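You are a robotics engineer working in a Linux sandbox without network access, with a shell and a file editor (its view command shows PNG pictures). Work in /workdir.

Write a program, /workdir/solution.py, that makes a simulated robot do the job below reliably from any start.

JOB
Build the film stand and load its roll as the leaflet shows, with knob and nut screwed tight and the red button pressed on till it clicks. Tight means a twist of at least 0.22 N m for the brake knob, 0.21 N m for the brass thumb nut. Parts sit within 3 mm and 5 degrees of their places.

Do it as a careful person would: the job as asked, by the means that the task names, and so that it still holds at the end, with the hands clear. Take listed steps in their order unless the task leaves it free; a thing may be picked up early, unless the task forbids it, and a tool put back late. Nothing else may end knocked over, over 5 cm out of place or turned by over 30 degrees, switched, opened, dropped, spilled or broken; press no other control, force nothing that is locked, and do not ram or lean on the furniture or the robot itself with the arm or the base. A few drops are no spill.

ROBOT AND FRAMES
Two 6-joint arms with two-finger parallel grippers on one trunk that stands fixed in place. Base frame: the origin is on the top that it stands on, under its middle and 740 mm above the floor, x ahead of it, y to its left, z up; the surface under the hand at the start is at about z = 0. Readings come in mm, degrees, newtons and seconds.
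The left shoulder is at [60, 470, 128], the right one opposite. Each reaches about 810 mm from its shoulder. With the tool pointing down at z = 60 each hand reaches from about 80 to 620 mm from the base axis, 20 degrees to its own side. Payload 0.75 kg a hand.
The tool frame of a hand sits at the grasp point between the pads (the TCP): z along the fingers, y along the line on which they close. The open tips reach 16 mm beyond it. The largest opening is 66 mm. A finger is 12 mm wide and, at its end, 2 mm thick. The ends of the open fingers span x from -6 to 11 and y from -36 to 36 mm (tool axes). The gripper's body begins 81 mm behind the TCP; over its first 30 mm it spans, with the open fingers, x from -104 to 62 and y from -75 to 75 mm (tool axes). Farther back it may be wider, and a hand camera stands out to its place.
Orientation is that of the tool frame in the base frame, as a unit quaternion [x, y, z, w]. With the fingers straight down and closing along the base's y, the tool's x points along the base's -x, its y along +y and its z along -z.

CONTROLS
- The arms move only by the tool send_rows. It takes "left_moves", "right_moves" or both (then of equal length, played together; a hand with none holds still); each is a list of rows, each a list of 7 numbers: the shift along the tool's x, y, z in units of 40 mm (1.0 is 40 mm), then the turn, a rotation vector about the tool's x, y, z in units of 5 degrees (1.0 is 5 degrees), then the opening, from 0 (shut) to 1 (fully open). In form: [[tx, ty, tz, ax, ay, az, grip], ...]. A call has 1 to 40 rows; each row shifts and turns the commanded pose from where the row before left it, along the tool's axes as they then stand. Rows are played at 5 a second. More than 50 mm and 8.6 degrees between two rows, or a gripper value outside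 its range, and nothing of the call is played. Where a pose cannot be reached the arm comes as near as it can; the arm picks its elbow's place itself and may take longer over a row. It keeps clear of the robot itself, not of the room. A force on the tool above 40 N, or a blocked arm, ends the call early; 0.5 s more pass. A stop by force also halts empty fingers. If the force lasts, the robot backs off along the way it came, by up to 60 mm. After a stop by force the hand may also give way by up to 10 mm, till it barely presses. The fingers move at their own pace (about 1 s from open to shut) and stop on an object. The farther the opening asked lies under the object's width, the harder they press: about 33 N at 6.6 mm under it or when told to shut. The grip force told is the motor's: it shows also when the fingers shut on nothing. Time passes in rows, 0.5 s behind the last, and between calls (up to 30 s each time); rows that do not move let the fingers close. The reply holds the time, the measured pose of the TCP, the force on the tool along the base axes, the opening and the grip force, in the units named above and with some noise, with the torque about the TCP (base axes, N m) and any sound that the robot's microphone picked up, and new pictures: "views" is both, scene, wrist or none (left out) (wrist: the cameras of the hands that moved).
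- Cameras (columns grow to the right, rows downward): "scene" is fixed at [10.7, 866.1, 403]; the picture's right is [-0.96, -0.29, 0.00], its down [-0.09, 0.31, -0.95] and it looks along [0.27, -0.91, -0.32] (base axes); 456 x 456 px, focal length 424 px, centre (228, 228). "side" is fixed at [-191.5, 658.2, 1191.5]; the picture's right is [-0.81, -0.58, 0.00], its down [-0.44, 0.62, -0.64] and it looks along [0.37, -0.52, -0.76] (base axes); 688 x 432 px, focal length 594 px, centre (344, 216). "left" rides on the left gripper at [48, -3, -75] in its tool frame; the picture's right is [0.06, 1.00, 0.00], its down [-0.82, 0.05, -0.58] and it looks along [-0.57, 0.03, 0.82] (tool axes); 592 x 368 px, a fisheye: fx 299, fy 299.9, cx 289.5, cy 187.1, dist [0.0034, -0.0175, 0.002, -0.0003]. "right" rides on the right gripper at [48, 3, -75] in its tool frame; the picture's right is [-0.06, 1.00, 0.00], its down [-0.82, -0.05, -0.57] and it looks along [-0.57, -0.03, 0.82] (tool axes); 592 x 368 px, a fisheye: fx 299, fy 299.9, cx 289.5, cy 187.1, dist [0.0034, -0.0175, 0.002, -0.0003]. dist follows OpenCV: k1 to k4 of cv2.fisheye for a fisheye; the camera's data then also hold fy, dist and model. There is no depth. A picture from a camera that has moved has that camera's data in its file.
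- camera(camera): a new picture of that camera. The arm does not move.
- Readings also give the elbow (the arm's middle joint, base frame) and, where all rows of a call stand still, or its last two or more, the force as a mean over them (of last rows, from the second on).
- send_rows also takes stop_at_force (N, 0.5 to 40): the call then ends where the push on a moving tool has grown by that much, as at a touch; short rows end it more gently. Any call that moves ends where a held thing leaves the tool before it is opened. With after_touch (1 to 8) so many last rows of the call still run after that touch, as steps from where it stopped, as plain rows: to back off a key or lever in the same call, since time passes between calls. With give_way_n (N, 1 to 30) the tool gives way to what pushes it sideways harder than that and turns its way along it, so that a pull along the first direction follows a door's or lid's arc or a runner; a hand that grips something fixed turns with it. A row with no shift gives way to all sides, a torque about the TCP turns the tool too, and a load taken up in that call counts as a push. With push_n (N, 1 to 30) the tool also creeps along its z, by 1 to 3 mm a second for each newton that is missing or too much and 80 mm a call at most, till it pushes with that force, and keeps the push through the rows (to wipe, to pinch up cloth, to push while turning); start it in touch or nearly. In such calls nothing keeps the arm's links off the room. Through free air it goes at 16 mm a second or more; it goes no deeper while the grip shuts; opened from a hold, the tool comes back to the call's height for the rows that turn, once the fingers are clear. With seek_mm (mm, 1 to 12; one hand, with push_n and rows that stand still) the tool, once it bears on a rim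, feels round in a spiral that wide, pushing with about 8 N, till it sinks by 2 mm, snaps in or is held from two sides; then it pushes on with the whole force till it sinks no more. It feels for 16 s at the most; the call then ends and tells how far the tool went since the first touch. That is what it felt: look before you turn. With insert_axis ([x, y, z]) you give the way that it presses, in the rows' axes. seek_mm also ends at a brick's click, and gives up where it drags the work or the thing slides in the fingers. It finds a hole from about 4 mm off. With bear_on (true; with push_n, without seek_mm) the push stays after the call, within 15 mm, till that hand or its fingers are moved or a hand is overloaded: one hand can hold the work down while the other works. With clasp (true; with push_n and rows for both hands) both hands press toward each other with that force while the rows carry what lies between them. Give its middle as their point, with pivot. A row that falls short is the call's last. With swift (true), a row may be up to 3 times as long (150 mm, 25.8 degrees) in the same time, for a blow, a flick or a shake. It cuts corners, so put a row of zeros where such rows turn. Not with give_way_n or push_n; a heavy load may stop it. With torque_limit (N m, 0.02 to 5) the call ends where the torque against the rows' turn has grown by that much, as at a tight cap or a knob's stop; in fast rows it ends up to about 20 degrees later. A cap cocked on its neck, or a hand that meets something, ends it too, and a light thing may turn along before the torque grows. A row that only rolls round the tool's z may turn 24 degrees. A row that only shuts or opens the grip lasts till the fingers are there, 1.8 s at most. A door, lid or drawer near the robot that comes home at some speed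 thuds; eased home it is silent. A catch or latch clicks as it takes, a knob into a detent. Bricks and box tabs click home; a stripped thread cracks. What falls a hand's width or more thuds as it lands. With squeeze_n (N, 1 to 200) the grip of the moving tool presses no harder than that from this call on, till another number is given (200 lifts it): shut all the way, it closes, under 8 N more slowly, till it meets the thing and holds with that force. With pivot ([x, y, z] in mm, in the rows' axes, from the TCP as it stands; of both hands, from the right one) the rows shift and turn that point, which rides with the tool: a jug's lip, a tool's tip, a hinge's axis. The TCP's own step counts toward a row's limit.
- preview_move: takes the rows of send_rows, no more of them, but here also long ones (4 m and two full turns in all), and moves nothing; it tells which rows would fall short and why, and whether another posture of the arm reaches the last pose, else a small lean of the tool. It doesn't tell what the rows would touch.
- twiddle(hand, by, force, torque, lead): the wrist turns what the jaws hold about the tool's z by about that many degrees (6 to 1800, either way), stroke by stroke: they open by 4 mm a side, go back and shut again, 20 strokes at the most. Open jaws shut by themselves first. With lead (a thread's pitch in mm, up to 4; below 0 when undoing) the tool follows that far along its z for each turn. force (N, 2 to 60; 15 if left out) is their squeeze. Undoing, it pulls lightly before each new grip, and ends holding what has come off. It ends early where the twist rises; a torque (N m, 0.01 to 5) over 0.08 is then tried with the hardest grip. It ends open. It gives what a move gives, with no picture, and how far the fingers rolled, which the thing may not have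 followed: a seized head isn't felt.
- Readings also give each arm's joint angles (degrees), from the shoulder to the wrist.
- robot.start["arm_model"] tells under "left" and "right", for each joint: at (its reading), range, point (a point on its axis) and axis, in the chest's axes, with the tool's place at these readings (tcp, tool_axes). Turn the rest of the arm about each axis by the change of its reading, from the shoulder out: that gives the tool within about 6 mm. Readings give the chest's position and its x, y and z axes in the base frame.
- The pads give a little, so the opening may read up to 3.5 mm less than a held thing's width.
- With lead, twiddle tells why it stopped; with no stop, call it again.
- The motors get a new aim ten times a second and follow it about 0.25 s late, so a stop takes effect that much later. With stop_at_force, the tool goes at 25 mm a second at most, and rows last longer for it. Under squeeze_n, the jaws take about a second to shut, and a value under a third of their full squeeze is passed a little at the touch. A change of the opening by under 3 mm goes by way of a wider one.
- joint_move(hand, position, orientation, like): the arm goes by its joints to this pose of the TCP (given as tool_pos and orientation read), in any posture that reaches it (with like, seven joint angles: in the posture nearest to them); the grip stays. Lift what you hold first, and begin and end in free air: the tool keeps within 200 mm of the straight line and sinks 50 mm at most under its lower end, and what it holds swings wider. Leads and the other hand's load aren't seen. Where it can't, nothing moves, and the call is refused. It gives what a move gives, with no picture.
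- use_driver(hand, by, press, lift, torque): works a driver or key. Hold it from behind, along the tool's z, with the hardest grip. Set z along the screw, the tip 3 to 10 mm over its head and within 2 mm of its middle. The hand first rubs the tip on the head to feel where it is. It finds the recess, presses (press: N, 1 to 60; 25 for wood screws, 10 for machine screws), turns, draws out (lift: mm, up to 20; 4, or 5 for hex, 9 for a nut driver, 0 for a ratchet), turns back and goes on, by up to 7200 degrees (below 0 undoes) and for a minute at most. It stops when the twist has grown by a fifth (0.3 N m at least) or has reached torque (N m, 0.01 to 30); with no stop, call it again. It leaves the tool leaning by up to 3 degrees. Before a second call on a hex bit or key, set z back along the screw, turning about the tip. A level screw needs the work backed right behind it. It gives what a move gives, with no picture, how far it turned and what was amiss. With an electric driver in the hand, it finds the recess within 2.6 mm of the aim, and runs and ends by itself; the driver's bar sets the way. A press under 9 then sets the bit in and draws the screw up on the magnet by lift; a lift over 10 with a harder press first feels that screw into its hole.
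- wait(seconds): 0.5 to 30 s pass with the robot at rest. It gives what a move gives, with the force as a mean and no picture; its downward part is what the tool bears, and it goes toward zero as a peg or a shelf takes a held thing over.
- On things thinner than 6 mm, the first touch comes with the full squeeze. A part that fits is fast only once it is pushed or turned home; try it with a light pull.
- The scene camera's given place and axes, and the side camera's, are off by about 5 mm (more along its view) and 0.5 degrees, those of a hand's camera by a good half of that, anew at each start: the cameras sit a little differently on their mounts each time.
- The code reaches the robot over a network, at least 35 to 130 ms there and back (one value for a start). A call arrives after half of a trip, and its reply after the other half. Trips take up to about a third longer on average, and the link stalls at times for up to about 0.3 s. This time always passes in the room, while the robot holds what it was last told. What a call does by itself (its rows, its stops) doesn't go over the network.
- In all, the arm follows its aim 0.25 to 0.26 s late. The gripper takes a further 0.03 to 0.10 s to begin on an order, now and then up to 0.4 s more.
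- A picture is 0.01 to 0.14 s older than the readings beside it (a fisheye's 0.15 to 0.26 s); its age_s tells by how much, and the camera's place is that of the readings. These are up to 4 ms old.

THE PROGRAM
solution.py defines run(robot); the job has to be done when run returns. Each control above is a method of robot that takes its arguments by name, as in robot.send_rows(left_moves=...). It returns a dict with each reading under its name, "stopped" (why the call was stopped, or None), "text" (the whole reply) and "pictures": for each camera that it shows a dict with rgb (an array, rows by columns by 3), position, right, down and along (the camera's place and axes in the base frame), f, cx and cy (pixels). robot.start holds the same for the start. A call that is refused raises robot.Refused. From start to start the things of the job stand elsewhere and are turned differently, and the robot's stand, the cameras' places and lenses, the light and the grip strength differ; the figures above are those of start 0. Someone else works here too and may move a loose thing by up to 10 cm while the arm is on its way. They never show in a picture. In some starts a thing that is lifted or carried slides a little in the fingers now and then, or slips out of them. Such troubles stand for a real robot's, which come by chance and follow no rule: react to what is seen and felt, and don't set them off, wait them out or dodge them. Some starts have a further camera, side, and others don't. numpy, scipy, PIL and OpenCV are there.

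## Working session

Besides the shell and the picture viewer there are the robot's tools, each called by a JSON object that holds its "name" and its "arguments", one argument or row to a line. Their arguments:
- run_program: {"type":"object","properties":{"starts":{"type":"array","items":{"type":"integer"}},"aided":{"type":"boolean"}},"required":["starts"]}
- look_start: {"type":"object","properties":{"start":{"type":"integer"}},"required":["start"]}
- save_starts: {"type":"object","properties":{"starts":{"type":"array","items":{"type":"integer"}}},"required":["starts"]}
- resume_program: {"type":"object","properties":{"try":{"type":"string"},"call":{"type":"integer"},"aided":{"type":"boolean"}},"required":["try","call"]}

Start 0 reads:
clock: 0.0
left_tool_pos: [347.8, 57.3, 228.4]
left_orientation: [0.003, 1.0, 0.008, -0.005]
left_wrist_force: [-0.8, 0.7, -0.2]
left_wrist_torque: [0.05, 0.02, 0.01]
left_width: 66.0
left_finger_force: 0.1
left_joint angles: [55.1, 34.7, 0.0, 38.5, 0.0, 107.9, 54.8]
left_elbow: [186.1, 290.1, 341.0]
right_tool_pos: [371.8, -321.9, 230.9]
right_orientation: [-0.001, 1.0, -0.003, -0.006]
right_wrist_force: [-0.2, -0.2, 0.4]
right_wrist_torque: [-0.01, 0.02, -0.02]
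right_width: 66.0
right_finger_force: 0.1
right_joint angles: [25.4, -2.2, 0.0, 92.1, 0.0, 90.9, 25.3]
right_elbow: [103.1, -449.0, 430.0]
chest position: [0.0, 0.0, 128.2]
chest axes: [[1.0, 0.0, 0.0], [0.0, 1.0, 0.0], [0.0, 0.0, 1.0]]
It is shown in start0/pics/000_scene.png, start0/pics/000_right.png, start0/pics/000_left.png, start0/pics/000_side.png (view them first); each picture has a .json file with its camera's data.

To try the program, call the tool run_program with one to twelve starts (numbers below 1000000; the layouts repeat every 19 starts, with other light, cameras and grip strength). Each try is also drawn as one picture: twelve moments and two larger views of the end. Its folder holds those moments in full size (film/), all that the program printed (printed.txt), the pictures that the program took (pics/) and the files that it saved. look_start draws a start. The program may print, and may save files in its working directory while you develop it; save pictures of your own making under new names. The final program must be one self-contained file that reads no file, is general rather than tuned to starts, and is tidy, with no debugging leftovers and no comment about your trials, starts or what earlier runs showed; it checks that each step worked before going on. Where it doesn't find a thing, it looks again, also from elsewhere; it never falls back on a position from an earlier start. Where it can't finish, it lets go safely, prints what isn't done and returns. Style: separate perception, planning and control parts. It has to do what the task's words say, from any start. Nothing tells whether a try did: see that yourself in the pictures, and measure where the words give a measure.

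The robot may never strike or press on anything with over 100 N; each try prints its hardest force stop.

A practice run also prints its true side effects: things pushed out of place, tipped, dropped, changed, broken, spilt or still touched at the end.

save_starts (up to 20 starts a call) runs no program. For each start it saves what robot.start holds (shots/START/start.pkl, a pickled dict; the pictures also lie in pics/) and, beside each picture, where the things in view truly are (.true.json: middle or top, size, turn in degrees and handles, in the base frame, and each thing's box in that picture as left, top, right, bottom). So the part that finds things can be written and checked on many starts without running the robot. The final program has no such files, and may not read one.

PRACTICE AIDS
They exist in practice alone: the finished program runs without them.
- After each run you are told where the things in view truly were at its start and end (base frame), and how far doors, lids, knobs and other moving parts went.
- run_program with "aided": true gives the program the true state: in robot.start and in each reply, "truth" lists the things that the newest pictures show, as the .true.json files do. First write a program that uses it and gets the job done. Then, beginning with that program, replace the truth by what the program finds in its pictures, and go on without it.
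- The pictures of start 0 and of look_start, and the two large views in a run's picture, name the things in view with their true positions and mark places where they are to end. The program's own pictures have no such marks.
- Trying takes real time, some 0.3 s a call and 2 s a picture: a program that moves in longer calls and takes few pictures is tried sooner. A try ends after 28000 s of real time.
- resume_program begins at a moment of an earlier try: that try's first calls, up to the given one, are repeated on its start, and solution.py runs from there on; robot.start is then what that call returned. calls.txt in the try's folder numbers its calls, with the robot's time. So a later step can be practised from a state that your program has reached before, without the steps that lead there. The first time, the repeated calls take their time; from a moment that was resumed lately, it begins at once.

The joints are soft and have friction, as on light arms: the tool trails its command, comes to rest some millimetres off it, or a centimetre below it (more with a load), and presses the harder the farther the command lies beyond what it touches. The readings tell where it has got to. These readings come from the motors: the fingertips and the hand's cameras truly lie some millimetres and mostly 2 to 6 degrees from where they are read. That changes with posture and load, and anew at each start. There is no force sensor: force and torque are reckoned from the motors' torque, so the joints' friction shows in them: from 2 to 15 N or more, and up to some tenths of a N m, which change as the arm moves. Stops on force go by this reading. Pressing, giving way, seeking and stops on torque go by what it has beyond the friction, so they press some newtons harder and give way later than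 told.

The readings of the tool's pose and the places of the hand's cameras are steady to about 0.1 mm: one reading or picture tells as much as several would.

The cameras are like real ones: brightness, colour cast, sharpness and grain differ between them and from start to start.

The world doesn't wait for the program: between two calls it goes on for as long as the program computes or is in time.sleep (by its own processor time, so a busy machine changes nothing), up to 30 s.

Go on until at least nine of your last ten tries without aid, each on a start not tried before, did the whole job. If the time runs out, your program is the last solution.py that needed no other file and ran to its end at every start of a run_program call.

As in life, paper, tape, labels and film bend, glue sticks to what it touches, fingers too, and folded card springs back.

```bash
cd /workdir; ls -laR . | head -60; nproc; free -g; python3 -V; python3 -c "import cv2, numpy, scipy; print(cv2.__version__, numpy.__version__, scipy.__version__)"; pip list 2>/dev/null
```

```text
.:
total 16
drwxr-xr-x  4 agent agent 4096 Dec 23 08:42 .
drwxr-xr-x 22 root  root  4096 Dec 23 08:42 ..
drwxr-xr-x  2 agent agent 4096 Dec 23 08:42 pics
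drwxr-xr-x  3 agent agent 4096 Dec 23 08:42 start0

./pics:
total 8
drwxr-xr-x 2 agent agent 4096 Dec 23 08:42 .
drwxr-xr-x 4 agent agent 4096 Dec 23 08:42 ..

./start0:
total 12
drwxr-xr-x 3 agent agent 4096 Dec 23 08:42 .
drwxr-xr-x 4 agent agent 4096 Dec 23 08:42 ..
drwxr-xr-x 2 agent agent 4096 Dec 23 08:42 pics

./start0/pics:
total 1348
drwxr-xr-x 2 agent agent   4096 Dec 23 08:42 .
drwxr-xr-x 3 agent agent   4096 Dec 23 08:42 ..
-rw-r--r-- 1 agent agent    269 Jan  1  1970 000_left.json
-rw-r--r-- 1 agent agent 296930 Jan  1  1970 000_left.png
-rw-r--r-- 1 agent agent    274 Jan  1  1970 000_right.json
-rw-r--r-- 1 agent agent 329228 Jan  1  1970 000_right.png
-rw-r--r-- 1 agent agent    195 Jan  1  1970 000_scene.json
-rw-r--r-- 1 agent agent 320621 Jan  1  1970 000_scene.png
-rw-r--r-- 1 agent agent    198 Jan  1  1970 000_side.json
-rw-r--r-- 1 agent agent 397977 Jan  1  1970 000_side.png
2
               total        used        free      shared  buff/cache   available
Mem:               3           0           3           0           0           3
Swap:              0           0           0
Python 3.13.15
4.12.0 2.3.5 1.16.1
```

View /workdir/start0/pics/000_scene.png

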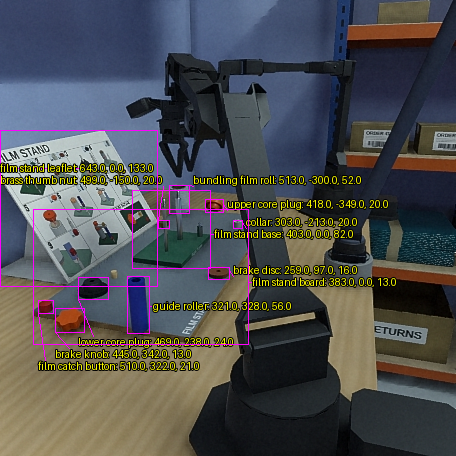

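View /workdir/start0/pics/000_right.png

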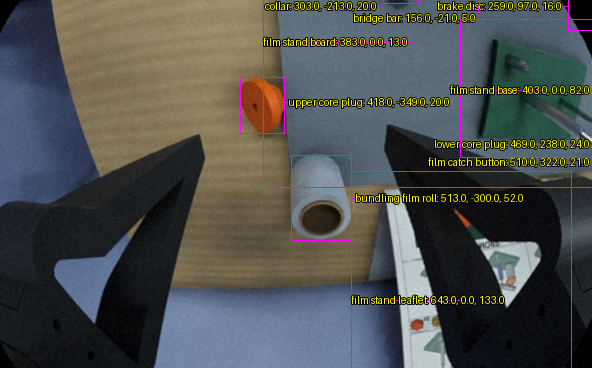

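View /workdir/start0/pics/000_left.png

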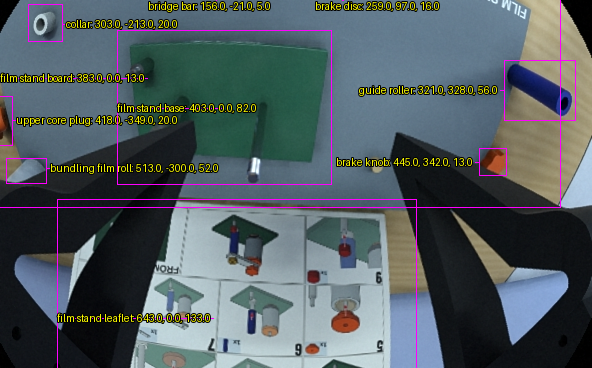

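View /workdir/start0/pics/000_side.png

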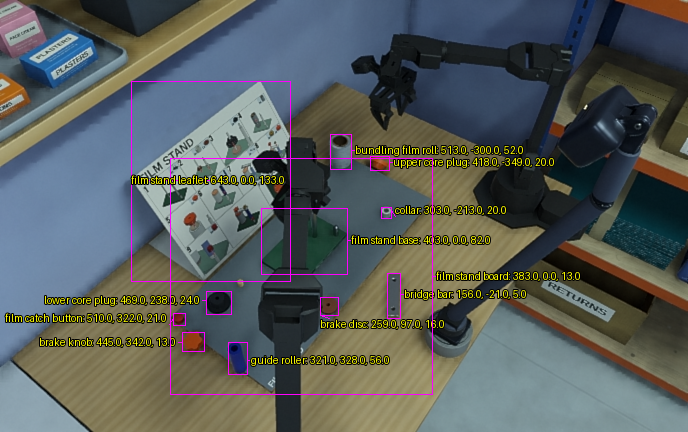

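{"name": "save_starts", "arguments": {
  "starts": [0,1,2,3,4,5,6,7,8,9,10,11,12,13,14,15,16,17,18]
}}

```text
shots/0: start.pkl, pics/000_scene.true.json, pics/000_right.true.json, pics/000_left.true.json, pics/000_side.true.json
shots/1: start.pkl, pics/000_scene.true.json, pics/000_right.true.json, pics/000_left.true.json, pics/000_side.true.json
shots/2: start.pkl, pics/000_scene.true.json, pics/000_right.true.json, pics/000_left.true.json, pics/000_side.true.json
shots/3: start.pkl, pics/000_scene.true.json, pics/000_right.true.json, pics/000_left.true.json, pics/000_side.true.json
shots/4: start.pkl, pics/000_scene.true.json, pics/000_right.true.json, pics/000_left.true.json, pics/000_side.true.json
shots/5: start.pkl, pics/000_scene.true.json, pics/000_right.true.json, pics/000_left.true.json, pics/000_side.true.json
shots/6: start.pkl, pics/000_scene.true.json, pics/000_right.true.json, pics/000_left.true.json, pics/000_side.true.json
shots/7: start.pkl, pics/000_scene.true.json, pics/000_right.true.json, pics/000_left.true.json, pics/000_side.true.json
shots/8: start.pkl, pics/000_scene.true.json, pics/000_right.true.json, pics/000_left.true.json, pics/000_side.true.json
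shots/9: start.pkl, pics/000_scene.true.json, pics/000_right.true.json, pics/000_left.true.json, pics/000_side.true.json
shots/10: start.pkl, pics/000_scene.true.json, pics/000_right.true.json, pics/000_left.true.json, pics/000_side.true.json
shots/11: start.pkl, pics/000_scene.true.json, pics/000_right.true.json, pics/000_left.true.json, pics/000_side.true.json
shots/12: start.pkl, pics/000_scene.true.json, pics/000_right.true.json, pics/000_left.true.json, pics/000_side.true.json
shots/13: start.pkl, pics/000_scene.true.json, pics/000_right.true.json, pics/000_left.true.json, pics/000_side.true.json
shots/14: start.pkl, pics/000_scene.true.json, pics/000_right.true.json, pics/000_left.true.json, pics/000_side.true.json
shots/15: start.pkl, pics/000_scene.true.json, pics/000_right.true.json, pics/000_left.true.json, pics/000_side.true.json
shots/16: start.pkl, pics/000_scene.true.json, pics/000_right.true.json, pics/000_left.true.json, pics/000_side.true.json
shots/17: start.pkl, pics/000_scene.true.json, pics/000_right.true.json, pics/000_left.true.json, pics/000_side.true.json
shots/18: start.pkl, pics/000_scene.true.json, pics/000_right.true.json, pics/000_left.true.json, pics/000_side.true.json
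```

```bash
cd /workdir; mkdir -p tmp; cat > tools_m.py <<'E'
import cv2, numpy as np, pickle, json, glob, os
def montage(ims, cols, out, scale=1.0):
    h=max(i.shape[0] for i in ims); w=max(i.shape[1] for i in ims)
    rows=(len(ims)+cols-1)//cols
    M=np.zeros((rows*h,cols*w,3),np.uint8)
    for k,i in enumerate(ims):
        M[k//cols*h:k//cols*h+i.shape[0],k%cols*w:k%cols*w+i.shape[1]]=i
    if scale!=1: M=cv2.resize(M,None,fx=scale,fy=scale,interpolation=cv2.INTER_AREA if scale<1 else cv2.INTER_CUBIC)
    cv2.imwrite(out,M)
E
python3 - <<'E'
import pickle,json,glob
for s in range(19):
    d=pickle.load(open(f'shots/{s}/start.pkl','rb'))
    print(s,{c:(p['rgb'].shape[:2],round(p['f']),p.get('model')) for c,p in d['pictures'].items()}, d['left_tool_pos'],d['right_tool_pos'],d['chest position'], d['arm_model']['left']['point'][1], d['pictures']['scene']['position'])
    T={}
    for f in glob.glob(f'shots/{s}/pics/*.true.json'):
        for t in json.load(open(f))['things']: T[t['name']]=t
    for n,t in sorted(T.items()): print('    ',n,t['centre'],t['size'],t['yaw'],t['tilt'],t['foot_top_z'])
E
```

```text
0 {'scene': ((456, 456), 424, None), 'right': ((368, 592), 299, 'fisheye'), 'left': ((368, 592), 299, 'fisheye'), 'side': ((432, 688), 594, None)} [347.8, 57.3, 228.4] [371.8, -321.9, 230.9] [0.0, 0.0, 128.2] [60.0, 470.0, 0.0] [ 10.7 866.1 403. ]
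     brake disc [259.0, 97.0, 16.0] [44.0, 44.0, 8.0] -36.0 0 [12.0, 20.0]
     brake knob [445.0, 342.0, 13.0] [42.0, 36.0, 22.0] -145.0 11 [-4.0, 29.0]
     brass thumb nut [499.0, -150.0, 20.0] [30.0, 30.0, 16.0] -167.0 0 [12.0, 28.0]
     bridge bar [156.0, -21.0, 5.0] [116.0, 28.0, 10.0] -59.0 0 [0.0, 10.0]
     bundling film roll [513.0, -300.0, 52.0] [58.0, 58.0, 80.0] 158.0 0 [12.0, 92.0]
     collar [303.0, -213.0, 20.0] [24.0, 24.0, 16.0] -107.0 0 [12.0, 28.0]
     film catch button [510.0, 322.0, 21.0] [22.0, 22.0, 17.0] 16.0 0 [12.0, 29.0]
     film stand base [403.0, 0.0, 82.0] [190.0, 120.0, 139.0] -90.0 0 [12.0, 151.0]
     film stand board [383.0, 0.0, 13.0] [660.0, 300.0, 26.0] -90.0 0 [0.0, 26.0]
     film stand leaflet [643.0, 0.0, 133.0] [420.0, 193.0, 265.0] -90.0 0 [0.0, 265.0]
     guide roller [321.0, 328.0, 56.0] [28.0, 28.0, 88.0] 98.0 0 [12.0, 100.0]
     lower core plug [469.0, 238.0, 24.0] [56.0, 56.0, 23.0] -46.0 0 [12.0, 35.0]
     upper core plug [418.0, -349.0, 20.0] [56.0, 56.0, 25.0] 176.0 51 [-15.0, 54.0]
1 {'scene': ((456, 456), 551, None), 'right': ((368, 592), 299, 'fisheye'), 'left': ((368, 592), 299, 'fisheye'), 'side': ((432, 688), 525, None)} [395.6, 469.8, 203.6] [312.6, -401.0, 344.2] [0.0, 0.0, 127.8] [60.0, 470.0, 0.0] [ 458.6 -824.3  392.8]
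     brake disc [275.0, 283.0, 15.0] [44.0, 44.0, 8.0] -166.0 32 [-3.0, 33.0]
     brake knob [311.0, 148.0, 23.0] [42.0, 36.0, 22.0] 49.0 0 [12.0, 34.0]
     brass thumb nut [91.0, -225.0, 8.0] [30.0, 30.0, 16.0] -33.0 0 [0.0, 16.0]
     bridge bar [230.0, -216.0, 17.0] [116.0, 28.0, 10.0] 148.0 0 [12.0, 22.0]
     bundling film roll [419.0, -307.0, 52.0] [58.0, 58.0, 80.0] 92.0 0 [12.0, 92.0]
     collar [346.0, -229.0, 20.0] [24.0, 24.0, 16.0] 64.0 0 [12.0, 28.0]
     film catch button [414.0, 99.0, 21.0] [22.0, 22.0, 17.0] 94.0 0 [12.0, 29.0]
     folded teal t-shirt [173.0, 724.0, 10.0] [189.0, 229.0, 21.0] -91.0 0 [-2.0, 22.0]
     guide roller [375.0, 164.0, 56.0] [28.0, 28.0, 88.0] -5.0 0 [12.0, 100.0]
     lower core plug [162.0, 137.0, 24.0] [56.0, 56.0, 23.0] -20.0 0 [12.0, 35.0]
     upper core plug [96.0, -73.0, 13.0] [56.0, 56.0, 25.0] -151.0 0 [0.0, 25.0]
2 {'scene': ((456, 456), 454, None), 'right': ((368, 592), 299, 'fisheye'), 'left': ((368, 592), 299, 'fisheye'), 'side': ((432, 688), 594, None)} [334.0, 113.8, 268.6] [308.9, -171.1, 230.2] [0.1, 0.1, 128.0] [60.0, 470.0, 0.0] [-390.2  546.2  455.1]
     brake disc [417.0, 296.0, 11.0] [44.0, 44.0, 8.0] 84.0 19 [-1.0, 22.0]
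     brake knob [246.0, 86.0, 23.0] [42.0, 36.0, 22.0] -109.0 0 [12.0, 34.0]
     brass thumb nut [139.0, 63.0, 8.0] [30.0, 30.0, 16.0] 116.0 0 [0.0, 16.0]
     bridge bar [317.0, -353.0, 17.0] [116.0, 28.0, 10.0] 81.0 0 [12.0, 22.0]
     bundling film roll [193.0, -57.0, 52.0] [58.0, 58.0, 80.0] -33.0 0 [12.0, 92.0]
     collar [255.0, -154.0, 20.0] [24.0, 24.0, 16.0] 68.0 0 [12.0, 28.0]
     film catch button [224.0, 296.0, 9.0] [22.0, 22.0, 17.0] -177.0 0 [0.0, 17.0]
     film stand base [353.0, -50.0, 82.0] [190.0, 120.0, 139.0] -90.0 0 [12.0, 151.0]
     film stand board [333.0, -50.0, 13.0] [660.0, 300.0, 26.0] -90.0 0 [0.0, 26.0]
     film stand leaflet [593.0, -50.0, 133.0] [420.0, 193.0, 265.0] -90.0 0 [0.0, 265.0]
     guide roller [386.0, -212.0, 56.0] [28.0, 28.0, 88.0] -166.0 0 [12.0, 100.0]
     lower core plug [266.0, 169.0, 24.0] [56.0, 56.0, 23.0] -131.0 0 [12.0, 35.0]
     upper core plug [228.0, -405.0, 20.0] [56.0, 56.0, 25.0] 86.0 51 [-15.0, 54.0]
3 {'scene': ((456, 456), 521, None), 'right': ((368, 592), 299, 'fisheye'), 'left': ((368, 592), 299, 'fisheye'), 'side': ((432, 688), 594, None)} [341.1, 89.1, 229.2] [341.6, -239.9, 230.8] [0.1, -0.0, 128.0] [60.0, 470.0, 0.0] [-392.9 -615.4  470.6]
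     brake disc [238.0, 55.0, 16.0] [44.0, 44.0, 8.0] 147.0 0 [12.0, 20.0]
     brake knob [219.0, 264.0, 23.0] [42.0, 36.0, 22.0] -71.0 0 [12.0, 34.0]
     brass thumb nut [362.0, 137.0, 20.0] [30.0, 30.0, 16.0] -173.0 0 [12.0, 28.0]
     bridge bar [144.0, -40.0, 12.0] [116.0, 28.0, 10.0] 18.0 7 [0.0, 24.0]
     bundling film roll [263.0, -308.0, 52.0] [58.0, 58.0, 80.0] -74.0 0 [12.0, 92.0]
     collar [136.0, -102.0, 8.0] [24.0, 24.0, 16.0] 2.0 0 [0.0, 16.0]
     film catch button [443.0, 55.0, 21.0] [22.0, 22.0, 17.0] 36.0 0 [12.0, 29.0]
     film stand base [353.0, 0.0, 82.0] [190.0, 120.0, 139.0] -90.0 0 [12.0, 151.0]
     film stand board [333.0, 0.0, 13.0] [660.0, 300.0, 26.0] -90.0 0 [0.0, 26.0]
     film stand leaflet [593.0, 0.0, 133.0] [420.0, 193.0, 265.0] -90.0 0 [0.0, 265.0]
     guide roller [370.0, 210.0, 56.0] [28.0, 28.0, 88.0] 121.0 0 [12.0, 100.0]
     lower core plug [496.0, 287.0, 20.0] [56.0, 56.0, 23.0] 2.0 19 [0.0, 40.0]
     upper core plug [366.0, -172.0, 25.0] [56.0, 56.0, 25.0] 99.0 0 [12.0, 37.0]
4 {'scene': ((456, 456), 626, None), 'right': ((368, 592), 299, 'fisheye'), 'left': ((368, 592), 299, 'fisheye'), 'side': ((432, 688), 569, None)} [341.6, 86.3, 229.1] [338.4, -244.2, 255.5] [-0.1, -0.1, 128.0] [60.0, 470.0, 0.0] [ 154.3 1142.4  634.8]
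     brake disc [242.0, 119.0, 16.0] [44.0, 44.0, 8.0] 18.0 0 [12.0, 20.0]
     brake knob [358.0, 141.0, 23.0] [42.0, 36.0, 22.0] -11.0 0 [12.0, 34.0]
     brass thumb nut [311.0, -241.0, 20.0] [30.0, 30.0, 16.0] 171.0 0 [12.0, 28.0]
     bridge bar [417.0, 272.0, 17.0] [116.0, 28.0, 10.0] -134.0 0 [12.0, 22.0]
     bundling film roll [519.0, -280.0, 52.0] [58.0, 58.0, 80.0] -31.0 0 [12.0, 92.0]
     collar [262.0, -277.0, 20.0] [24.0, 24.0, 16.0] 142.0 0 [12.0, 28.0]
     film catch button [197.0, 34.0, 9.0] [22.0, 22.0, 17.0] 91.0 0 [0.0, 17.0]
     film stand base [403.0, 0.0, 82.0] [190.0, 120.0, 139.0] -90.0 0 [12.0, 151.0]
     film stand board [383.0, 0.0, 13.0] [660.0, 300.0, 26.0] -90.0 0 [0.0, 26.0]
     film stand leaflet [643.0, 0.0, 133.0] [420.0, 193.0, 265.0] -90.0 0 [0.0, 265.0]
     guide roller [414.0, 130.0, 56.0] [28.0, 28.0, 88.0] 124.0 0 [12.0, 100.0]
     lower core plug [541.0, 278.0, 21.0] [56.0, 56.0, 23.0] 69.0 23 [-3.0, 46.0]
     upper core plug [453.0, -164.0, 25.0] [56.0, 56.0, 25.0] 82.0 0 [12.0, 37.0]
5 {'scene': ((456, 456), 522, None), 'right': ((368, 592), 299, 'fisheye'), 'left': ((368, 592), 299, 'fisheye'), 'side': ((432, 688), 594, None)} [284.8, 45.6, 263.4] [279.2, -216.4, 297.4] [0.0, -0.0, 128.0] [60.0, 470.0, 0.0] [ 69.2 858.2 495.4]
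     brake disc [353.0, 235.0, 16.0] [44.0, 44.0, 8.0] 178.0 0 [12.0, 20.0]
     brake knob [387.0, 137.0, 23.0] [42.0, 36.0, 22.0] -72.0 0 [12.0, 34.0]
     brass thumb nut [243.0, -212.0, 20.0] [30.0, 30.0, 16.0] 165.0 0 [12.0, 28.0]
     bridge bar [204.0, 83.0, 17.0] [116.0, 28.0, 10.0] -23.0 0 [12.0, 22.0]
     bundling film roll [216.0, -283.0, 52.0] [58.0, 58.0, 80.0] 156.0 0 [12.0, 92.0]
     collar [325.0, -326.0, 20.0] [24.0, 24.0, 16.0] -118.0 0 [12.0, 28.0]
     film catch button [209.0, -60.0, 21.0] [22.0, 22.0, 17.0] -167.0 0 [12.0, 29.0]
     film stand base [353.0, 0.0, 82.0] [190.0, 120.0, 139.0] -90.0 0 [12.0, 151.0]
     film stand board [333.0, 0.0, 13.0] [660.0, 300.0, 26.0] -90.0 0 [0.0, 26.0]
     film stand leaflet [598.0, 17.0, 133.0] [420.0, 193.0, 265.0] -89.0 0 [0.0, 265.0]
     guide roller [410.0, 356.0, 44.0] [28.0, 28.0, 88.0] 24.0 0 [0.0, 88.0]
     lower core plug [230.0, 267.0, 24.0] [56.0, 56.0, 23.0] -29.0 0 [12.0, 35.0]
     upper core plug [510.0, -261.0, 13.0] [56.0, 56.0, 25.0] -139.0 0 [0.0, 25.0]
6 {'scene': ((456, 456), 494, None), 'right': ((368, 592), 299, 'fisheye'), 'left': ((368, 592), 299, 'fisheye'), 'side': ((432, 688), 594, None)} [338.6, 97.0, 229.1] [316.1, -155.5, 230.2] [0.0, -0.0, 127.9] [60.0, 470.0, 0.0] [-324.2 -675.6  408.5]
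     brake disc [240.0, 273.0, 16.0] [44.0, 44.0, 8.0] 66.0 0 [12.0, 20.0]
     brake knob [301.0, 352.0, 11.0] [42.0, 36.0, 22.0] -86.0 0 [0.0, 22.0]
     brass thumb nut [405.0, -96.0, 20.0] [30.0, 30.0, 16.0] 155.0 0 [12.0, 28.0]
     bridge bar [126.0, 69.0, 16.0] [116.0, 28.0, 10.0] -151.0 11 [0.0, 32.0]
     bundling film roll [143.0, -93.0, 52.0] [58.0, 58.0, 80.0] -7.0 0 [12.0, 92.0]
     collar [120.0, -219.0, 8.0] [24.0, 24.0, 16.0] -151.0 0 [0.0, 16.0]
     film catch button [166.0, 209.0, 21.0] [22.0, 22.0, 17.0] 76.0 0 [12.0, 29.0]
     film stand base [303.0, 0.0, 82.0] [190.0, 120.0, 139.0] -90.0 0 [12.0, 151.0]
     film stand board [283.0, 0.0, 13.0] [660.0, 300.0, 26.0] -90.0 0 [0.0, 26.0]
     film stand leaflet [551.0, -14.0, 133.0] [420.0, 193.0, 265.0] -90.0 0 [0.0, 265.0]
     guide roller [150.0, 276.0, 56.0] [28.0, 28.0, 88.0] -14.0 0 [12.0, 100.0]
     lower core plug [430.0, 281.0, 24.0] [56.0, 56.0, 23.0] -63.0 0 [12.0, 35.0]
     upper core plug [111.0, -327.0, 13.0] [56.0, 56.0, 25.0] 154.0 0 [0.0, 25.0]
7 {'scene': ((456, 456), 449, None), 'right': ((368, 592), 299, 'fisheye'), 'left': ((368, 592), 299, 'fisheye'), 'side': ((432, 688), 594, None)} [395.0, 470.6, 203.4] [322.1, -361.2, 340.8] [0.2, -0.0, 127.8] [60.0, 470.0, 0.0] [ 385.  -807.5  532.9]
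     brake disc [261.0, -147.0, 16.0] [44.0, 44.0, 8.0] -109.0 0 [12.0, 20.0]
     brake knob [399.0, 343.0, 13.0] [42.0, 36.0, 22.0] 138.0 11 [-4.0, 29.0]
     brass thumb nut [265.0, -362.0, 8.0] [30.0, 30.0, 16.0] -45.0 0 [0.0, 16.0]
     bridge bar [459.0, -289.0, 17.0] [116.0, 28.0, 10.0] 137.0 0 [12.0, 22.0]
     bundling film roll [452.0, -153.0, 52.0] [58.0, 58.0, 80.0] 85.0 0 [12.0, 92.0]
     collar [236.0, -231.0, 20.0] [24.0, 24.0, 16.0] -141.0 0 [12.0, 28.0]
     film catch button [271.0, 108.0, 21.0] [22.0, 22.0, 17.0] -13.0 0 [12.0, 29.0]
     folded teal t-shirt [273.0, 774.0, 10.0] [189.0, 229.0, 21.0] -91.0 0 [-2.0, 22.0]
     guide roller [315.0, 119.0, 56.0] [28.0, 28.0, 88.0] -99.0 0 [12.0, 100.0]
     lower core plug [542.0, 316.0, 21.0] [56.0, 56.0, 23.0] -58.0 21 [-4.0, 45.0]
     upper core plug [264.0, -30.0, 25.0] [56.0, 56.0, 25.0] 52.0 0 [12.0, 37.0]
8 {'scene': ((456, 456), 473, None), 'right': ((368, 592), 299, 'fisheye'), 'left': ((368, 592), 299, 'fisheye'), 'side': ((432, 688), 557, None)} [350.9, 36.7, 228.7] [336.4, -247.4, 260.6] [-0.2, 0.0, 128.0] [60.0, 470.0, 0.0] [-318.1 -635.5  351.9]
     brake disc [155.0, -91.0, 4.0] [44.0, 44.0, 8.0] 92.0 0 [0.0, 8.0]
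     brake knob [193.0, 293.0, 23.0] [42.0, 36.0, 22.0] -34.0 0 [12.0, 34.0]
     brass thumb nut [172.0, 15.0, 10.0] [30.0, 30.0, 16.0] 165.0 24 [-4.0, 25.0]
     bridge bar [171.0, 157.0, 14.0] [116.0, 28.0, 10.0] 117.0 14 [0.0, 28.0]
     bundling film roll [238.0, -175.0, 52.0] [58.0, 58.0, 80.0] -71.0 0 [12.0, 92.0]
     collar [141.0, -191.0, 8.0] [24.0, 24.0, 16.0] 2.0 0 [0.0, 16.0]
     film catch button [442.0, -31.0, 21.0] [22.0, 22.0, 17.0] -61.0 0 [12.0, 29.0]
     film stand base [353.0, 0.0, 82.0] [190.0, 120.0, 139.0] -90.0 0 [12.0, 151.0]
     film stand board [333.0, 0.0, 13.0] [660.0, 300.0, 26.0] -90.0 0 [0.0, 26.0]
     film stand leaflet [593.0, 0.0, 133.0] [420.0, 193.0, 265.0] -90.0 0 [0.0, 265.0]
     guide roller [377.0, 166.0, 56.0] [28.0, 28.0, 88.0] -64.0 0 [12.0, 100.0]
     lower core plug [377.0, 369.0, 12.0] [56.0, 56.0, 23.0] -96.0 0 [0.0, 23.0]
     upper core plug [285.0, -272.0, 25.0] [56.0, 56.0, 25.0] 106.0 0 [12.0, 37.0]
9 {'scene': ((456, 456), 519, None), 'right': ((368, 592), 299, 'fisheye'), 'left': ((368, 592), 299, 'fisheye'), 'side': ((432, 688), 527, None)} [395.1, 469.4, 203.0] [300.3, -291.4, 316.9] [0.1, 0.1, 127.9] [60.0, 470.0, 0.0] [ 84.1 963.3 341. ]
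     brake disc [220.0, 46.0, 16.0] [44.0, 44.0, 8.0] -71.0 0 [12.0, 20.0]
     brake knob [223.0, 244.0, 23.0] [42.0, 36.0, 22.0] 99.0 0 [12.0, 34.0]
     brass thumb nut [205.0, -321.0, 20.0] [30.0, 30.0, 16.0] -109.0 0 [12.0, 28.0]
     bridge bar [186.0, -98.0, 17.0] [116.0, 28.0, 10.0] -17.0 0 [12.0, 22.0]
     bundling film roll [448.0, -247.0, 52.0] [58.0, 58.0, 80.0] -77.0 0 [12.0, 92.0]
     collar [442.0, -36.0, 20.0] [24.0, 24.0, 16.0] 154.0 0 [12.0, 28.0]
     film catch button [273.0, 158.0, 21.0] [22.0, 22.0, 17.0] -17.0 0 [12.0, 29.0]
     film stand base [353.0, 0.0, 82.0] [190.0, 120.0, 139.0] -90.0 0 [12.0, 151.0]
     film stand board [333.0, 0.0, 13.0] [660.0, 300.0, 26.0] -90.0 0 [0.0, 26.0]
     folded teal t-shirt [223.0, 774.0, 10.0] [189.0, 229.0, 21.0] -91.0 0 [-2.0, 22.0]
     guide roller [141.0, 83.0, 44.0] [28.0, 28.0, 88.0] 99.0 0 [0.0, 88.0]
     lower core plug [247.0, 342.0, 20.0] [56.0, 56.0, 23.0] -128.0 19 [-4.0, 44.0]
     upper core plug [361.0, -319.0, 25.0] [56.0, 56.0, 25.0] 22.0 0 [12.0, 37.0]
10 {'scene': ((456, 456), 425, None), 'right': ((368, 592), 299, 'fisheye'), 'left': ((368, 592), 299, 'fisheye'), 'side': ((432, 688), 542, None)} [396.2, 470.7, 269.3] [295.7, -353.1, 276.5] [0.1, 0.1, 128.2] [60.0, 470.0, 0.0] [ 497.9 -783.7  570.4]
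     brake disc [226.0, -82.0, 16.0] [44.0, 44.0, 8.0] -36.0 0 [12.0, 20.0]
     brake knob [369.0, 351.0, 14.0] [42.0, 36.0, 22.0] 121.0 36 [-11.0, 38.0]
     brass thumb nut [320.0, -133.0, 20.0] [30.0, 30.0, 16.0] 97.0 0 [12.0, 28.0]
     bridge bar [218.0, -342.0, 13.0] [116.0, 28.0, 10.0] -170.0 20 [0.0, 26.0]
     bundling film roll [515.0, -295.0, 46.0] [58.0, 58.0, 80.0] -103.0 13 [-1.0, 92.0]
     collar [308.0, -273.0, 20.0] [24.0, 24.0, 16.0] -19.0 0 [12.0, 28.0]
     film catch button [356.0, 239.0, 21.0] [22.0, 22.0, 17.0] -13.0 0 [12.0, 29.0]
     film stand base [353.0, 0.0, 82.0] [190.0, 120.0, 139.0] -90.0 0 [12.0, 151.0]
     film stand board [333.0, 0.0, 13.0] [660.0, 300.0, 26.0] -90.0 0 [0.0, 26.0]
     folded teal t-shirt [223.0, 774.0, 10.0] [189.0, 229.0, 21.0] -91.0 0 [-2.0, 22.0]
     guide roller [458.0, -64.0, 56.0] [28.0, 28.0, 88.0] -30.0 0 [12.0, 100.0]
     lower core plug [173.0, 94.0, 21.0] [56.0, 56.0, 23.0] 50.0 21 [-4.0, 46.0]
     upper core plug [160.0, -238.0, 13.0] [56.0, 56.0, 25.0] -164.0 0 [0.0, 25.0]
11 {'scene': ((456, 456), 538, None), 'right': ((368, 592), 299, 'fisheye'), 'left': ((368, 592), 299, 'fisheye'), 'side': ((432, 688), 455, None)} [288.7, 3.3, 231.3] [349.8, -362.8, 286.5] [-0.0, -0.1, 128.0] [60.0, 470.0, 0.0] [ 244.6 -873.8  537.6]
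     brake disc [104.0, 85.0, 4.0] [44.0, 44.0, 8.0] 53.0 0 [0.0, 8.0]
     brake knob [255.0, 297.0, 23.0] [42.0, 36.0, 22.0] -56.0 0 [12.0, 34.0]
     brass thumb nut [357.0, -132.0, 20.0] [30.0, 30.0, 16.0] -109.0 0 [12.0, 28.0]
     bridge bar [123.0, -100.0, 14.0] [116.0, 28.0, 10.0] 109.0 16 [0.0, 28.0]
     bundling film roll [283.0, -403.0, 28.0] [58.0, 58.0, 80.0] -8.0 90 [-12.0, 69.0]
     collar [410.0, -198.0, 20.0] [24.0, 24.0, 16.0] 25.0 0 [12.0, 28.0]
     film catch button [217.0, 185.0, 21.0] [22.0, 22.0, 17.0] -109.0 0 [12.0, 29.0]
     film stand base [303.0, 0.0, 82.0] [190.0, 120.0, 139.0] -90.0 0 [12.0, 151.0]
     film stand board [283.0, 0.0, 13.0] [660.0, 300.0, 26.0] -90.0 0 [0.0, 26.0]
     film stand leaflet [545.0, 18.0, 133.0] [420.0, 193.0, 265.0] -90.0 0 [0.0, 265.0]
     guide roller [396.0, 51.0, 56.0] [28.0, 28.0, 88.0] 24.0 0 [12.0, 100.0]
     lower core plug [155.0, 305.0, 24.0] [56.0, 56.0, 23.0] 82.0 0 [12.0, 35.0]
     upper core plug [159.0, -288.0, 25.0] [56.0, 56.0, 25.0] -138.0 0 [12.0, 37.0]
12 {'scene': ((456, 456), 574, None), 'right': ((368, 592), 299, 'fisheye'), 'left': ((368, 592), 299, 'fisheye'), 'side': ((432, 688), 524, None)} [287.8, 14.7, 228.8] [342.2, -238.7, 253.5] [-0.1, -0.1, 128.0] [60.0, 470.0, 0.0] [ -48.  1187.   580.1]
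     brake disc [522.0, 327.0, 16.0] [44.0, 44.0, 8.0] 121.0 0 [12.0, 20.0]
     brake knob [351.0, 309.0, 23.0] [42.0, 36.0, 22.0] 152.0 0 [12.0, 34.0]
     brass thumb nut [386.0, -329.0, 20.0] [30.0, 30.0, 16.0] 65.0 0 [12.0, 28.0]
     bridge bar [137.0, -49.0, 5.0] [116.0, 28.0, 10.0] 9.0 0 [0.0, 10.0]
     bundling film roll [489.0, -194.0, 52.0] [58.0, 58.0, 80.0] 111.0 0 [12.0, 92.0]
     collar [289.0, -326.0, 20.0] [24.0, 24.0, 16.0] 97.0 0 [12.0, 28.0]
     film catch button [269.0, 296.0, 21.0] [22.0, 22.0, 17.0] -62.0 0 [12.0, 29.0]
     film stand base [403.0, 0.0, 82.0] [190.0, 120.0, 139.0] -90.0 0 [12.0, 151.0]
     film stand board [383.0, 0.0, 13.0] [660.0, 300.0, 26.0] -90.0 0 [0.0, 26.0]
     film stand leaflet [647.0, 0.0, 133.0] [420.0, 193.0, 265.0] -90.0 0 [0.0, 265.0]
     guide roller [168.0, 27.0, 14.0] [28.0, 28.0, 88.0] 88.0 90 [-3.0, 31.0]
     lower core plug [478.0, 241.0, 24.0] [56.0, 56.0, 23.0] 127.0 0 [12.0, 35.0]
     upper core plug [275.0, -149.0, 25.0] [56.0, 56.0, 25.0] -20.0 0 [12.0, 37.0]
13 {'scene': ((456, 456), 626, None), 'right': ((368, 592), 299, 'fisheye'), 'left': ((368, 592), 299, 'fisheye'), 'side': ((432, 688), 594, None)} [287.5, 14.7, 228.7] [280.8, -213.9, 288.7] [-0.1, -0.1, 128.3] [60.0, 470.0, 0.0] [ 555.  1291.5  540. ]
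     brake disc [151.0, -109.0, 4.0] [44.0, 44.0, 8.0] -15.0 0 [0.0, 8.0]
     brake knob [218.0, 213.0, 18.0] [42.0, 36.0, 22.0] -78.0 90 [-9.0, 46.0]
     brass thumb nut [490.0, -188.0, 20.0] [30.0, 30.0, 16.0] -1.0 0 [12.0, 28.0]
     bridge bar [255.0, 160.0, 17.0] [116.0, 28.0, 10.0] -19.0 0 [12.0, 22.0]
     bundling film roll [201.0, -273.0, 40.0] [58.0, 58.0, 80.0] -99.0 0 [0.0, 80.0]
     collar [307.0, -207.0, 20.0] [24.0, 24.0, 16.0] 108.0 0 [12.0, 28.0]
     film catch button [489.0, -81.0, 21.0] [22.0, 22.0, 17.0] -15.0 0 [12.0, 29.0]
     film stand base [403.0, 0.0, 82.0] [190.0, 120.0, 139.0] -90.0 0 [12.0, 151.0]
     film stand board [383.0, 0.0, 13.0] [660.0, 300.0, 26.0] -90.0 0 [0.0, 26.0]
     film stand leaflet [646.0, -12.0, 133.0] [420.0, 193.0, 265.0] -90.0 0 [0.0, 265.0]
     guide roller [621.0, 386.0, 14.0] [28.0, 28.0, 88.0] -6.0 90 [-1.0, 29.0]
     lower core plug [369.0, 169.0, 24.0] [56.0, 56.0, 23.0] 53.0 0 [12.0, 35.0]
     upper core plug [249.0, -358.0, 13.0] [56.0, 56.0, 25.0] -177.0 0 [0.0, 25.0]
14 {'scene': ((456, 456), 500, None), 'right': ((368, 592), 299, 'fisheye'), 'left': ((368, 592), 299, 'fisheye'), 'side': ((432, 688), 488, None)} [287.2, 28.6, 269.7] [359.4, -304.8, 264.1] [-0.1, -0.0, 127.9] [60.0, 470.0, 0.0] [ 109.8 -825.5  412.2]
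     brake disc [159.0, -8.0, 4.0] [44.0, 44.0, 8.0] 79.0 0 [0.0, 8.0]
     brake knob [207.0, 297.0, 23.0] [42.0, 36.0, 22.0] 59.0 0 [12.0, 34.0]
     brass thumb nut [418.0, -146.0, 20.0] [30.0, 30.0, 16.0] -45.0 0 [12.0, 28.0]
     bridge bar [157.0, 93.0, 13.0] [116.0, 28.0, 10.0] -160.0 8 [0.0, 27.0]
     bundling film roll [320.0, -279.0, 52.0] [58.0, 58.0, 80.0] 125.0 0 [12.0, 92.0]
     collar [285.0, -349.0, 8.0] [24.0, 24.0, 16.0] 90.0 0 [0.0, 16.0]
     film catch button [447.0, 197.0, 21.0] [22.0, 22.0, 17.0] -118.0 0 [12.0, 29.0]
     film stand base [353.0, 0.0, 82.0] [190.0, 120.0, 139.0] -90.0 0 [12.0, 151.0]
     film stand board [333.0, 0.0, 13.0] [660.0, 300.0, 26.0] -90.0 0 [0.0, 26.0]
     film stand leaflet [597.0, 32.0, 133.0] [420.0, 193.0, 265.0] -90.0 0 [0.0, 265.0]
     guide roller [302.0, -155.0, 56.0] [28.0, 28.0, 88.0] 74.0 0 [12.0, 100.0]
     lower core plug [161.0, 205.0, 18.0] [56.0, 56.0, 23.0] 14.0 15 [-2.0, 38.0]
     upper core plug [164.0, -121.0, 13.0] [56.0, 56.0, 25.0] -63.0 0 [0.0, 25.0]
15 {'scene': ((456, 456), 604, None), 'right': ((368, 592), 299, 'fisheye'), 'left': ((368, 592), 299, 'fisheye'), 'side': ((432, 688), 546, None)} [347.3, 59.8, 228.5] [342.7, -238.6, 231.0] [0.1, -0.2, 128.1] [60.0, 470.0, 0.0] [511.9 831.2 340.2]
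     brake disc [425.0, 346.0, 11.0] [44.0, 44.0, 8.0] 51.0 19 [-3.0, 25.0]
     brake knob [262.0, 243.0, 23.0] [42.0, 36.0, 22.0] -38.0 0 [12.0, 34.0]
     brass thumb nut [448.0, -116.0, 20.0] [30.0, 30.0, 16.0] 152.0 0 [12.0, 28.0]
     bridge bar [184.0, -91.0, 17.0] [116.0, 28.0, 10.0] 36.0 0 [12.0, 22.0]
     bundling film roll [364.0, -358.0, 46.0] [58.0, 58.0, 80.0] 121.0 15 [-3.0, 95.0]
     collar [187.0, -280.0, 20.0] [24.0, 24.0, 16.0] -175.0 0 [12.0, 28.0]
     film catch button [186.0, -22.0, 21.0] [22.0, 22.0, 17.0] -4.0 0 [12.0, 29.0]
     film stand base [353.0, 0.0, 82.0] [190.0, 120.0, 139.0] -90.0 0 [12.0, 151.0]
     film stand board [333.0, 0.0, 13.0] [660.0, 300.0, 26.0] -90.0 0 [0.0, 26.0]
     film stand leaflet [595.0, 12.0, 133.0] [420.0, 193.0, 265.0] -90.0 0 [0.0, 265.0]
     guide roller [429.0, 203.0, 56.0] [28.0, 28.0, 88.0] -151.0 0 [12.0, 100.0]
     lower core plug [151.0, 121.0, 12.0] [56.0, 56.0, 23.0] 142.0 0 [0.0, 23.0]
     upper core plug [222.0, -199.0, 25.0] [56.0, 56.0, 25.0] 13.0 0 [12.0, 37.0]
16 {'scene': ((456, 456), 452, None), 'right': ((368, 592), 299, 'fisheye'), 'left': ((368, 592), 299, 'fisheye'), 'side': ((432, 688), 461, None)} [349.4, 50.4, 228.1] [322.0, -266.6, 280.6] [0.1, 0.1, 128.1] [60.0, 470.0, 0.0] [ 303.9 -860.1  401.5]
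     brake disc [139.0, -53.0, 4.0] [44.0, 44.0, 8.0] 105.0 0 [0.0, 8.0]
     brake knob [316.0, 268.0, 23.0] [42.0, 36.0, 22.0] 46.0 0 [12.0, 34.0]
     brass thumb nut [344.0, -150.0, 20.0] [30.0, 30.0, 16.0] -109.0 0 [12.0, 28.0]
     bridge bar [250.0, 283.0, 17.0] [116.0, 28.0, 10.0] -87.0 0 [12.0, 22.0]
     bundling film roll [458.0, -274.0, 52.0] [58.0, 58.0, 80.0] 131.0 0 [12.0, 92.0]
     collar [170.0, -330.0, 8.0] [24.0, 24.0, 16.0] -177.0 0 [0.0, 16.0]
     film catch button [408.0, 354.0, 9.0] [22.0, 22.0, 17.0] -166.0 0 [0.0, 17.0]
     film stand base [353.0, 0.0, 82.0] [190.0, 120.0, 139.0] -90.0 0 [12.0, 151.0]
     film stand board [333.0, 0.0, 13.0] [660.0, 300.0, 26.0] -90.0 0 [0.0, 26.0]
     film stand leaflet [593.0, 0.0, 133.0] [420.0, 193.0, 265.0] -90.0 0 [0.0, 265.0]
     guide roller [457.0, -24.0, 56.0] [28.0, 28.0, 88.0] 83.0 0 [12.0, 100.0]
     lower core plug [138.0, 132.0, 12.0] [56.0, 56.0, 23.0] -86.0 0 [0.0, 23.0]
     upper core plug [339.0, -302.0, 25.0] [56.0, 56.0, 25.0] -178.0 0 [12.0, 37.0]
17 {'scene': ((456, 456), 472, None), 'right': ((368, 592), 299, 'fisheye'), 'left': ((368, 592), 299, 'fisheye'), 'side': ((432, 688), 473, None)} [287.8, 17.4, 229.0] [287.6, -205.4, 304.8] [-0.1, -0.1, 128.0] [60.0, 470.0, 0.0] [ 31.5 707.6 413.6]
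     brake disc [547.0, 254.0, 11.0] [44.0, 44.0, 8.0] 9.0 20 [-1.0, 24.0]
     brake knob [286.0, 99.0, 23.0] [42.0, 36.0, 22.0] 149.0 0 [12.0, 34.0]
     brass thumb nut [486.0, -346.0, 8.0] [30.0, 30.0, 16.0] -167.0 0 [0.0, 16.0]
     bridge bar [382.0, -211.0, 17.0] [116.0, 28.0, 10.0] 84.0 0 [12.0, 22.0]
     bundling film roll [465.0, -172.0, 52.0] [58.0, 58.0, 80.0] 73.0 0 [12.0, 92.0]
     collar [446.0, -245.0, 20.0] [24.0, 24.0, 16.0] 101.0 0 [12.0, 28.0]
     film catch button [244.0, 274.0, 21.0] [22.0, 22.0, 17.0] -152.0 0 [12.0, 29.0]
     film stand base [403.0, 0.0, 82.0] [190.0, 120.0, 139.0] -90.0 0 [12.0, 151.0]
     film stand board [383.0, 0.0, 13.0] [660.0, 300.0, 26.0] -90.0 0 [0.0, 26.0]
     film stand leaflet [643.0, 0.0, 133.0] [420.0, 193.0, 265.0] -90.0 0 [0.0, 265.0]
     guide roller [327.0, 190.0, 56.0] [28.0, 28.0, 88.0] 6.0 0 [12.0, 100.0]
     lower core plug [410.0, 252.0, 24.0] [56.0, 56.0, 23.0] 178.0 0 [12.0, 35.0]
     upper core plug [550.0, -268.0, 18.0] [56.0, 56.0, 25.0] -66.0 25 [-9.0, 45.0]
18 {'scene': ((456, 456), 453, None), 'right': ((368, 592), 299, 'fisheye'), 'left': ((368, 592), 299, 'fisheye'), 'side': ((432, 688), 476, None)} [326.8, 132.1, 229.6] [314.2, -160.8, 284.9] [-0.1, 0.1, 128.1] [60.0, 470.0, 0.0] [138.9 832.  511.1]
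     brake disc [276.0, 337.0, 13.0] [44.0, 44.0, 8.0] -22.0 26 [-3.0, 29.0]
     brake knob [372.0, 349.0, 18.0] [42.0, 36.0, 22.0] -52.0 90 [-9.0, 46.0]
     brass thumb nut [240.0, -176.0, 20.0] [30.0, 30.0, 16.0] 175.0 0 [12.0, 28.0]
     bridge bar [260.0, 83.0, 17.0] [116.0, 28.0, 10.0] 75.0 0 [12.0, 22.0]
     bundling film roll [430.0, -145.0, 52.0] [58.0, 58.0, 80.0] 87.0 0 [12.0, 92.0]
     collar [194.0, -73.0, 8.0] [24.0, 24.0, 16.0] 164.0 0 [0.0, 16.0]
     film catch button [254.0, 180.0, 21.0] [22.0, 22.0, 17.0] -110.0 0 [12.0, 29.0]
     film stand base [403.0, 0.0, 82.0] [190.0, 120.0, 139.0] -90.0 0 [12.0, 151.0]
     film stand board [383.0, 0.0, 13.0] [660.0, 300.0, 26.0] -90.0 0 [0.0, 26.0]
     film stand leaflet [643.0, 0.0, 133.0] [420.0, 193.0, 265.0] -90.0 0 [0.0, 265.0]
     guide roller [511.0, -155.0, 56.0] [28.0, 28.0, 88.0] 41.0 0 [12.0, 100.0]
     lower core plug [520.0, 317.0, 24.0] [56.0, 56.0, 23.0] 172.0 0 [12.0, 35.0]
     upper core plug [378.0, -346.0, 18.0] [56.0, 56.0, 25.0] -113.0 27 [-9.0, 45.0]
```

```bash
cd /workdir; python3 - <<'E'
from tools_m import *
ims=[cv2.imread(f'shots/{s}/pics/000_side.png') for s in range(19)]
montage(ims[:6],2,'tmp/a.png'); montage(ims[6:12],2,'tmp/b.png'); montage(ims[12:19],2,'tmp/c.png')
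E
```

```text
(no output)
```

View /workdir/tmp/a.png

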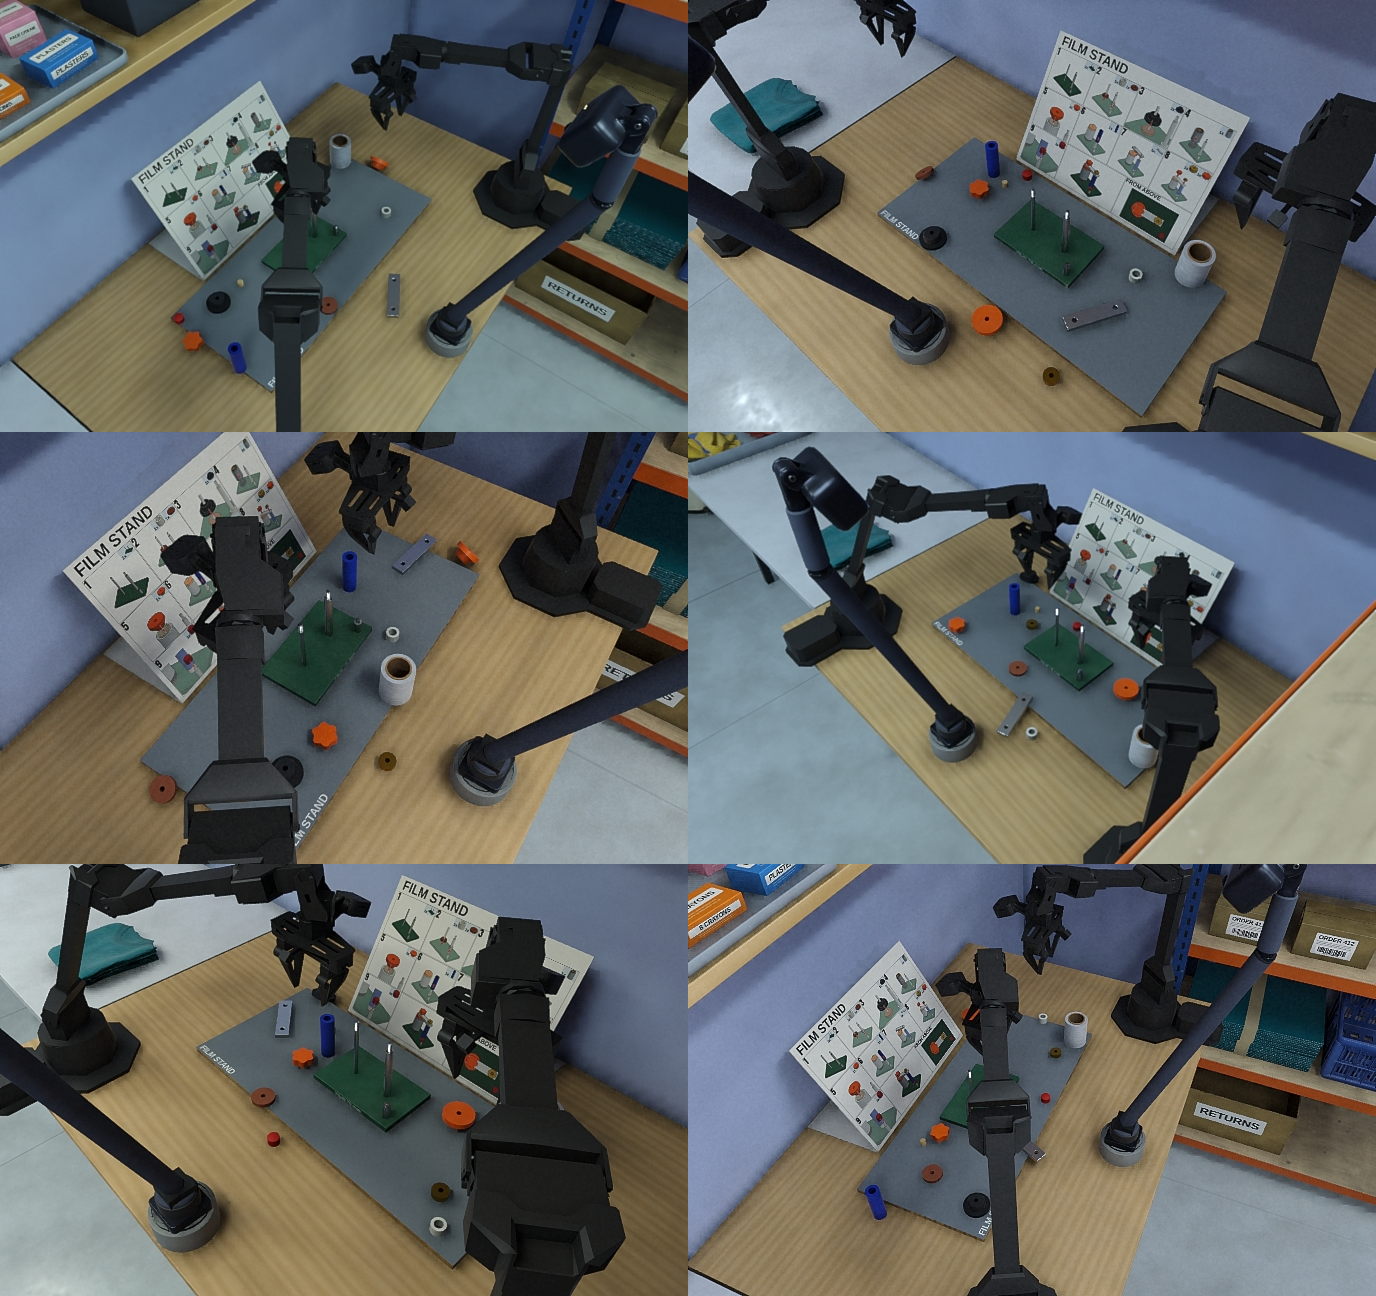

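```bash
cd /workdir; cat > solution.py <<'E'
import numpy as np
from scipy.spatial.transform import Rotation as Rot
def run(robot):
    # leaflet views, start 1
    def ori(pitch,yaw=0):
        R0=np.array([[-1,0,0],[0,1,0],[0,0,-1.]])
        return (Rot.from_euler('z',yaw,degrees=True)*Rot.from_euler('y',-pitch,degrees=True)*Rot.from_matrix(R0)).as_quat().tolist()
    r=robot.joint_move(hand='right',position=[250,-330,300],orientation=ori(0)); print(r['text'])
    for p,pi in [([470,0,230],10),([520,120,230],10),([520,40,230],10),([520,-40,230],10),([520,-120,230],10),
                 ([490,-120,170],10),([490,-40,170],10),([490,40,170],10),([490,120,170],10),
                 ([480,120,110],10)]:
        try:
            r=robot.joint_move(hand='left',position=p,orientation=ori(pi)); print(p,r['text'])
            r=robot.wait(seconds=0.5)
            r=robot.camera(camera='left'); print(r['text'])
        except robot.Refused as e: print('refused',p,e)
E
```

```text
(no output)
```

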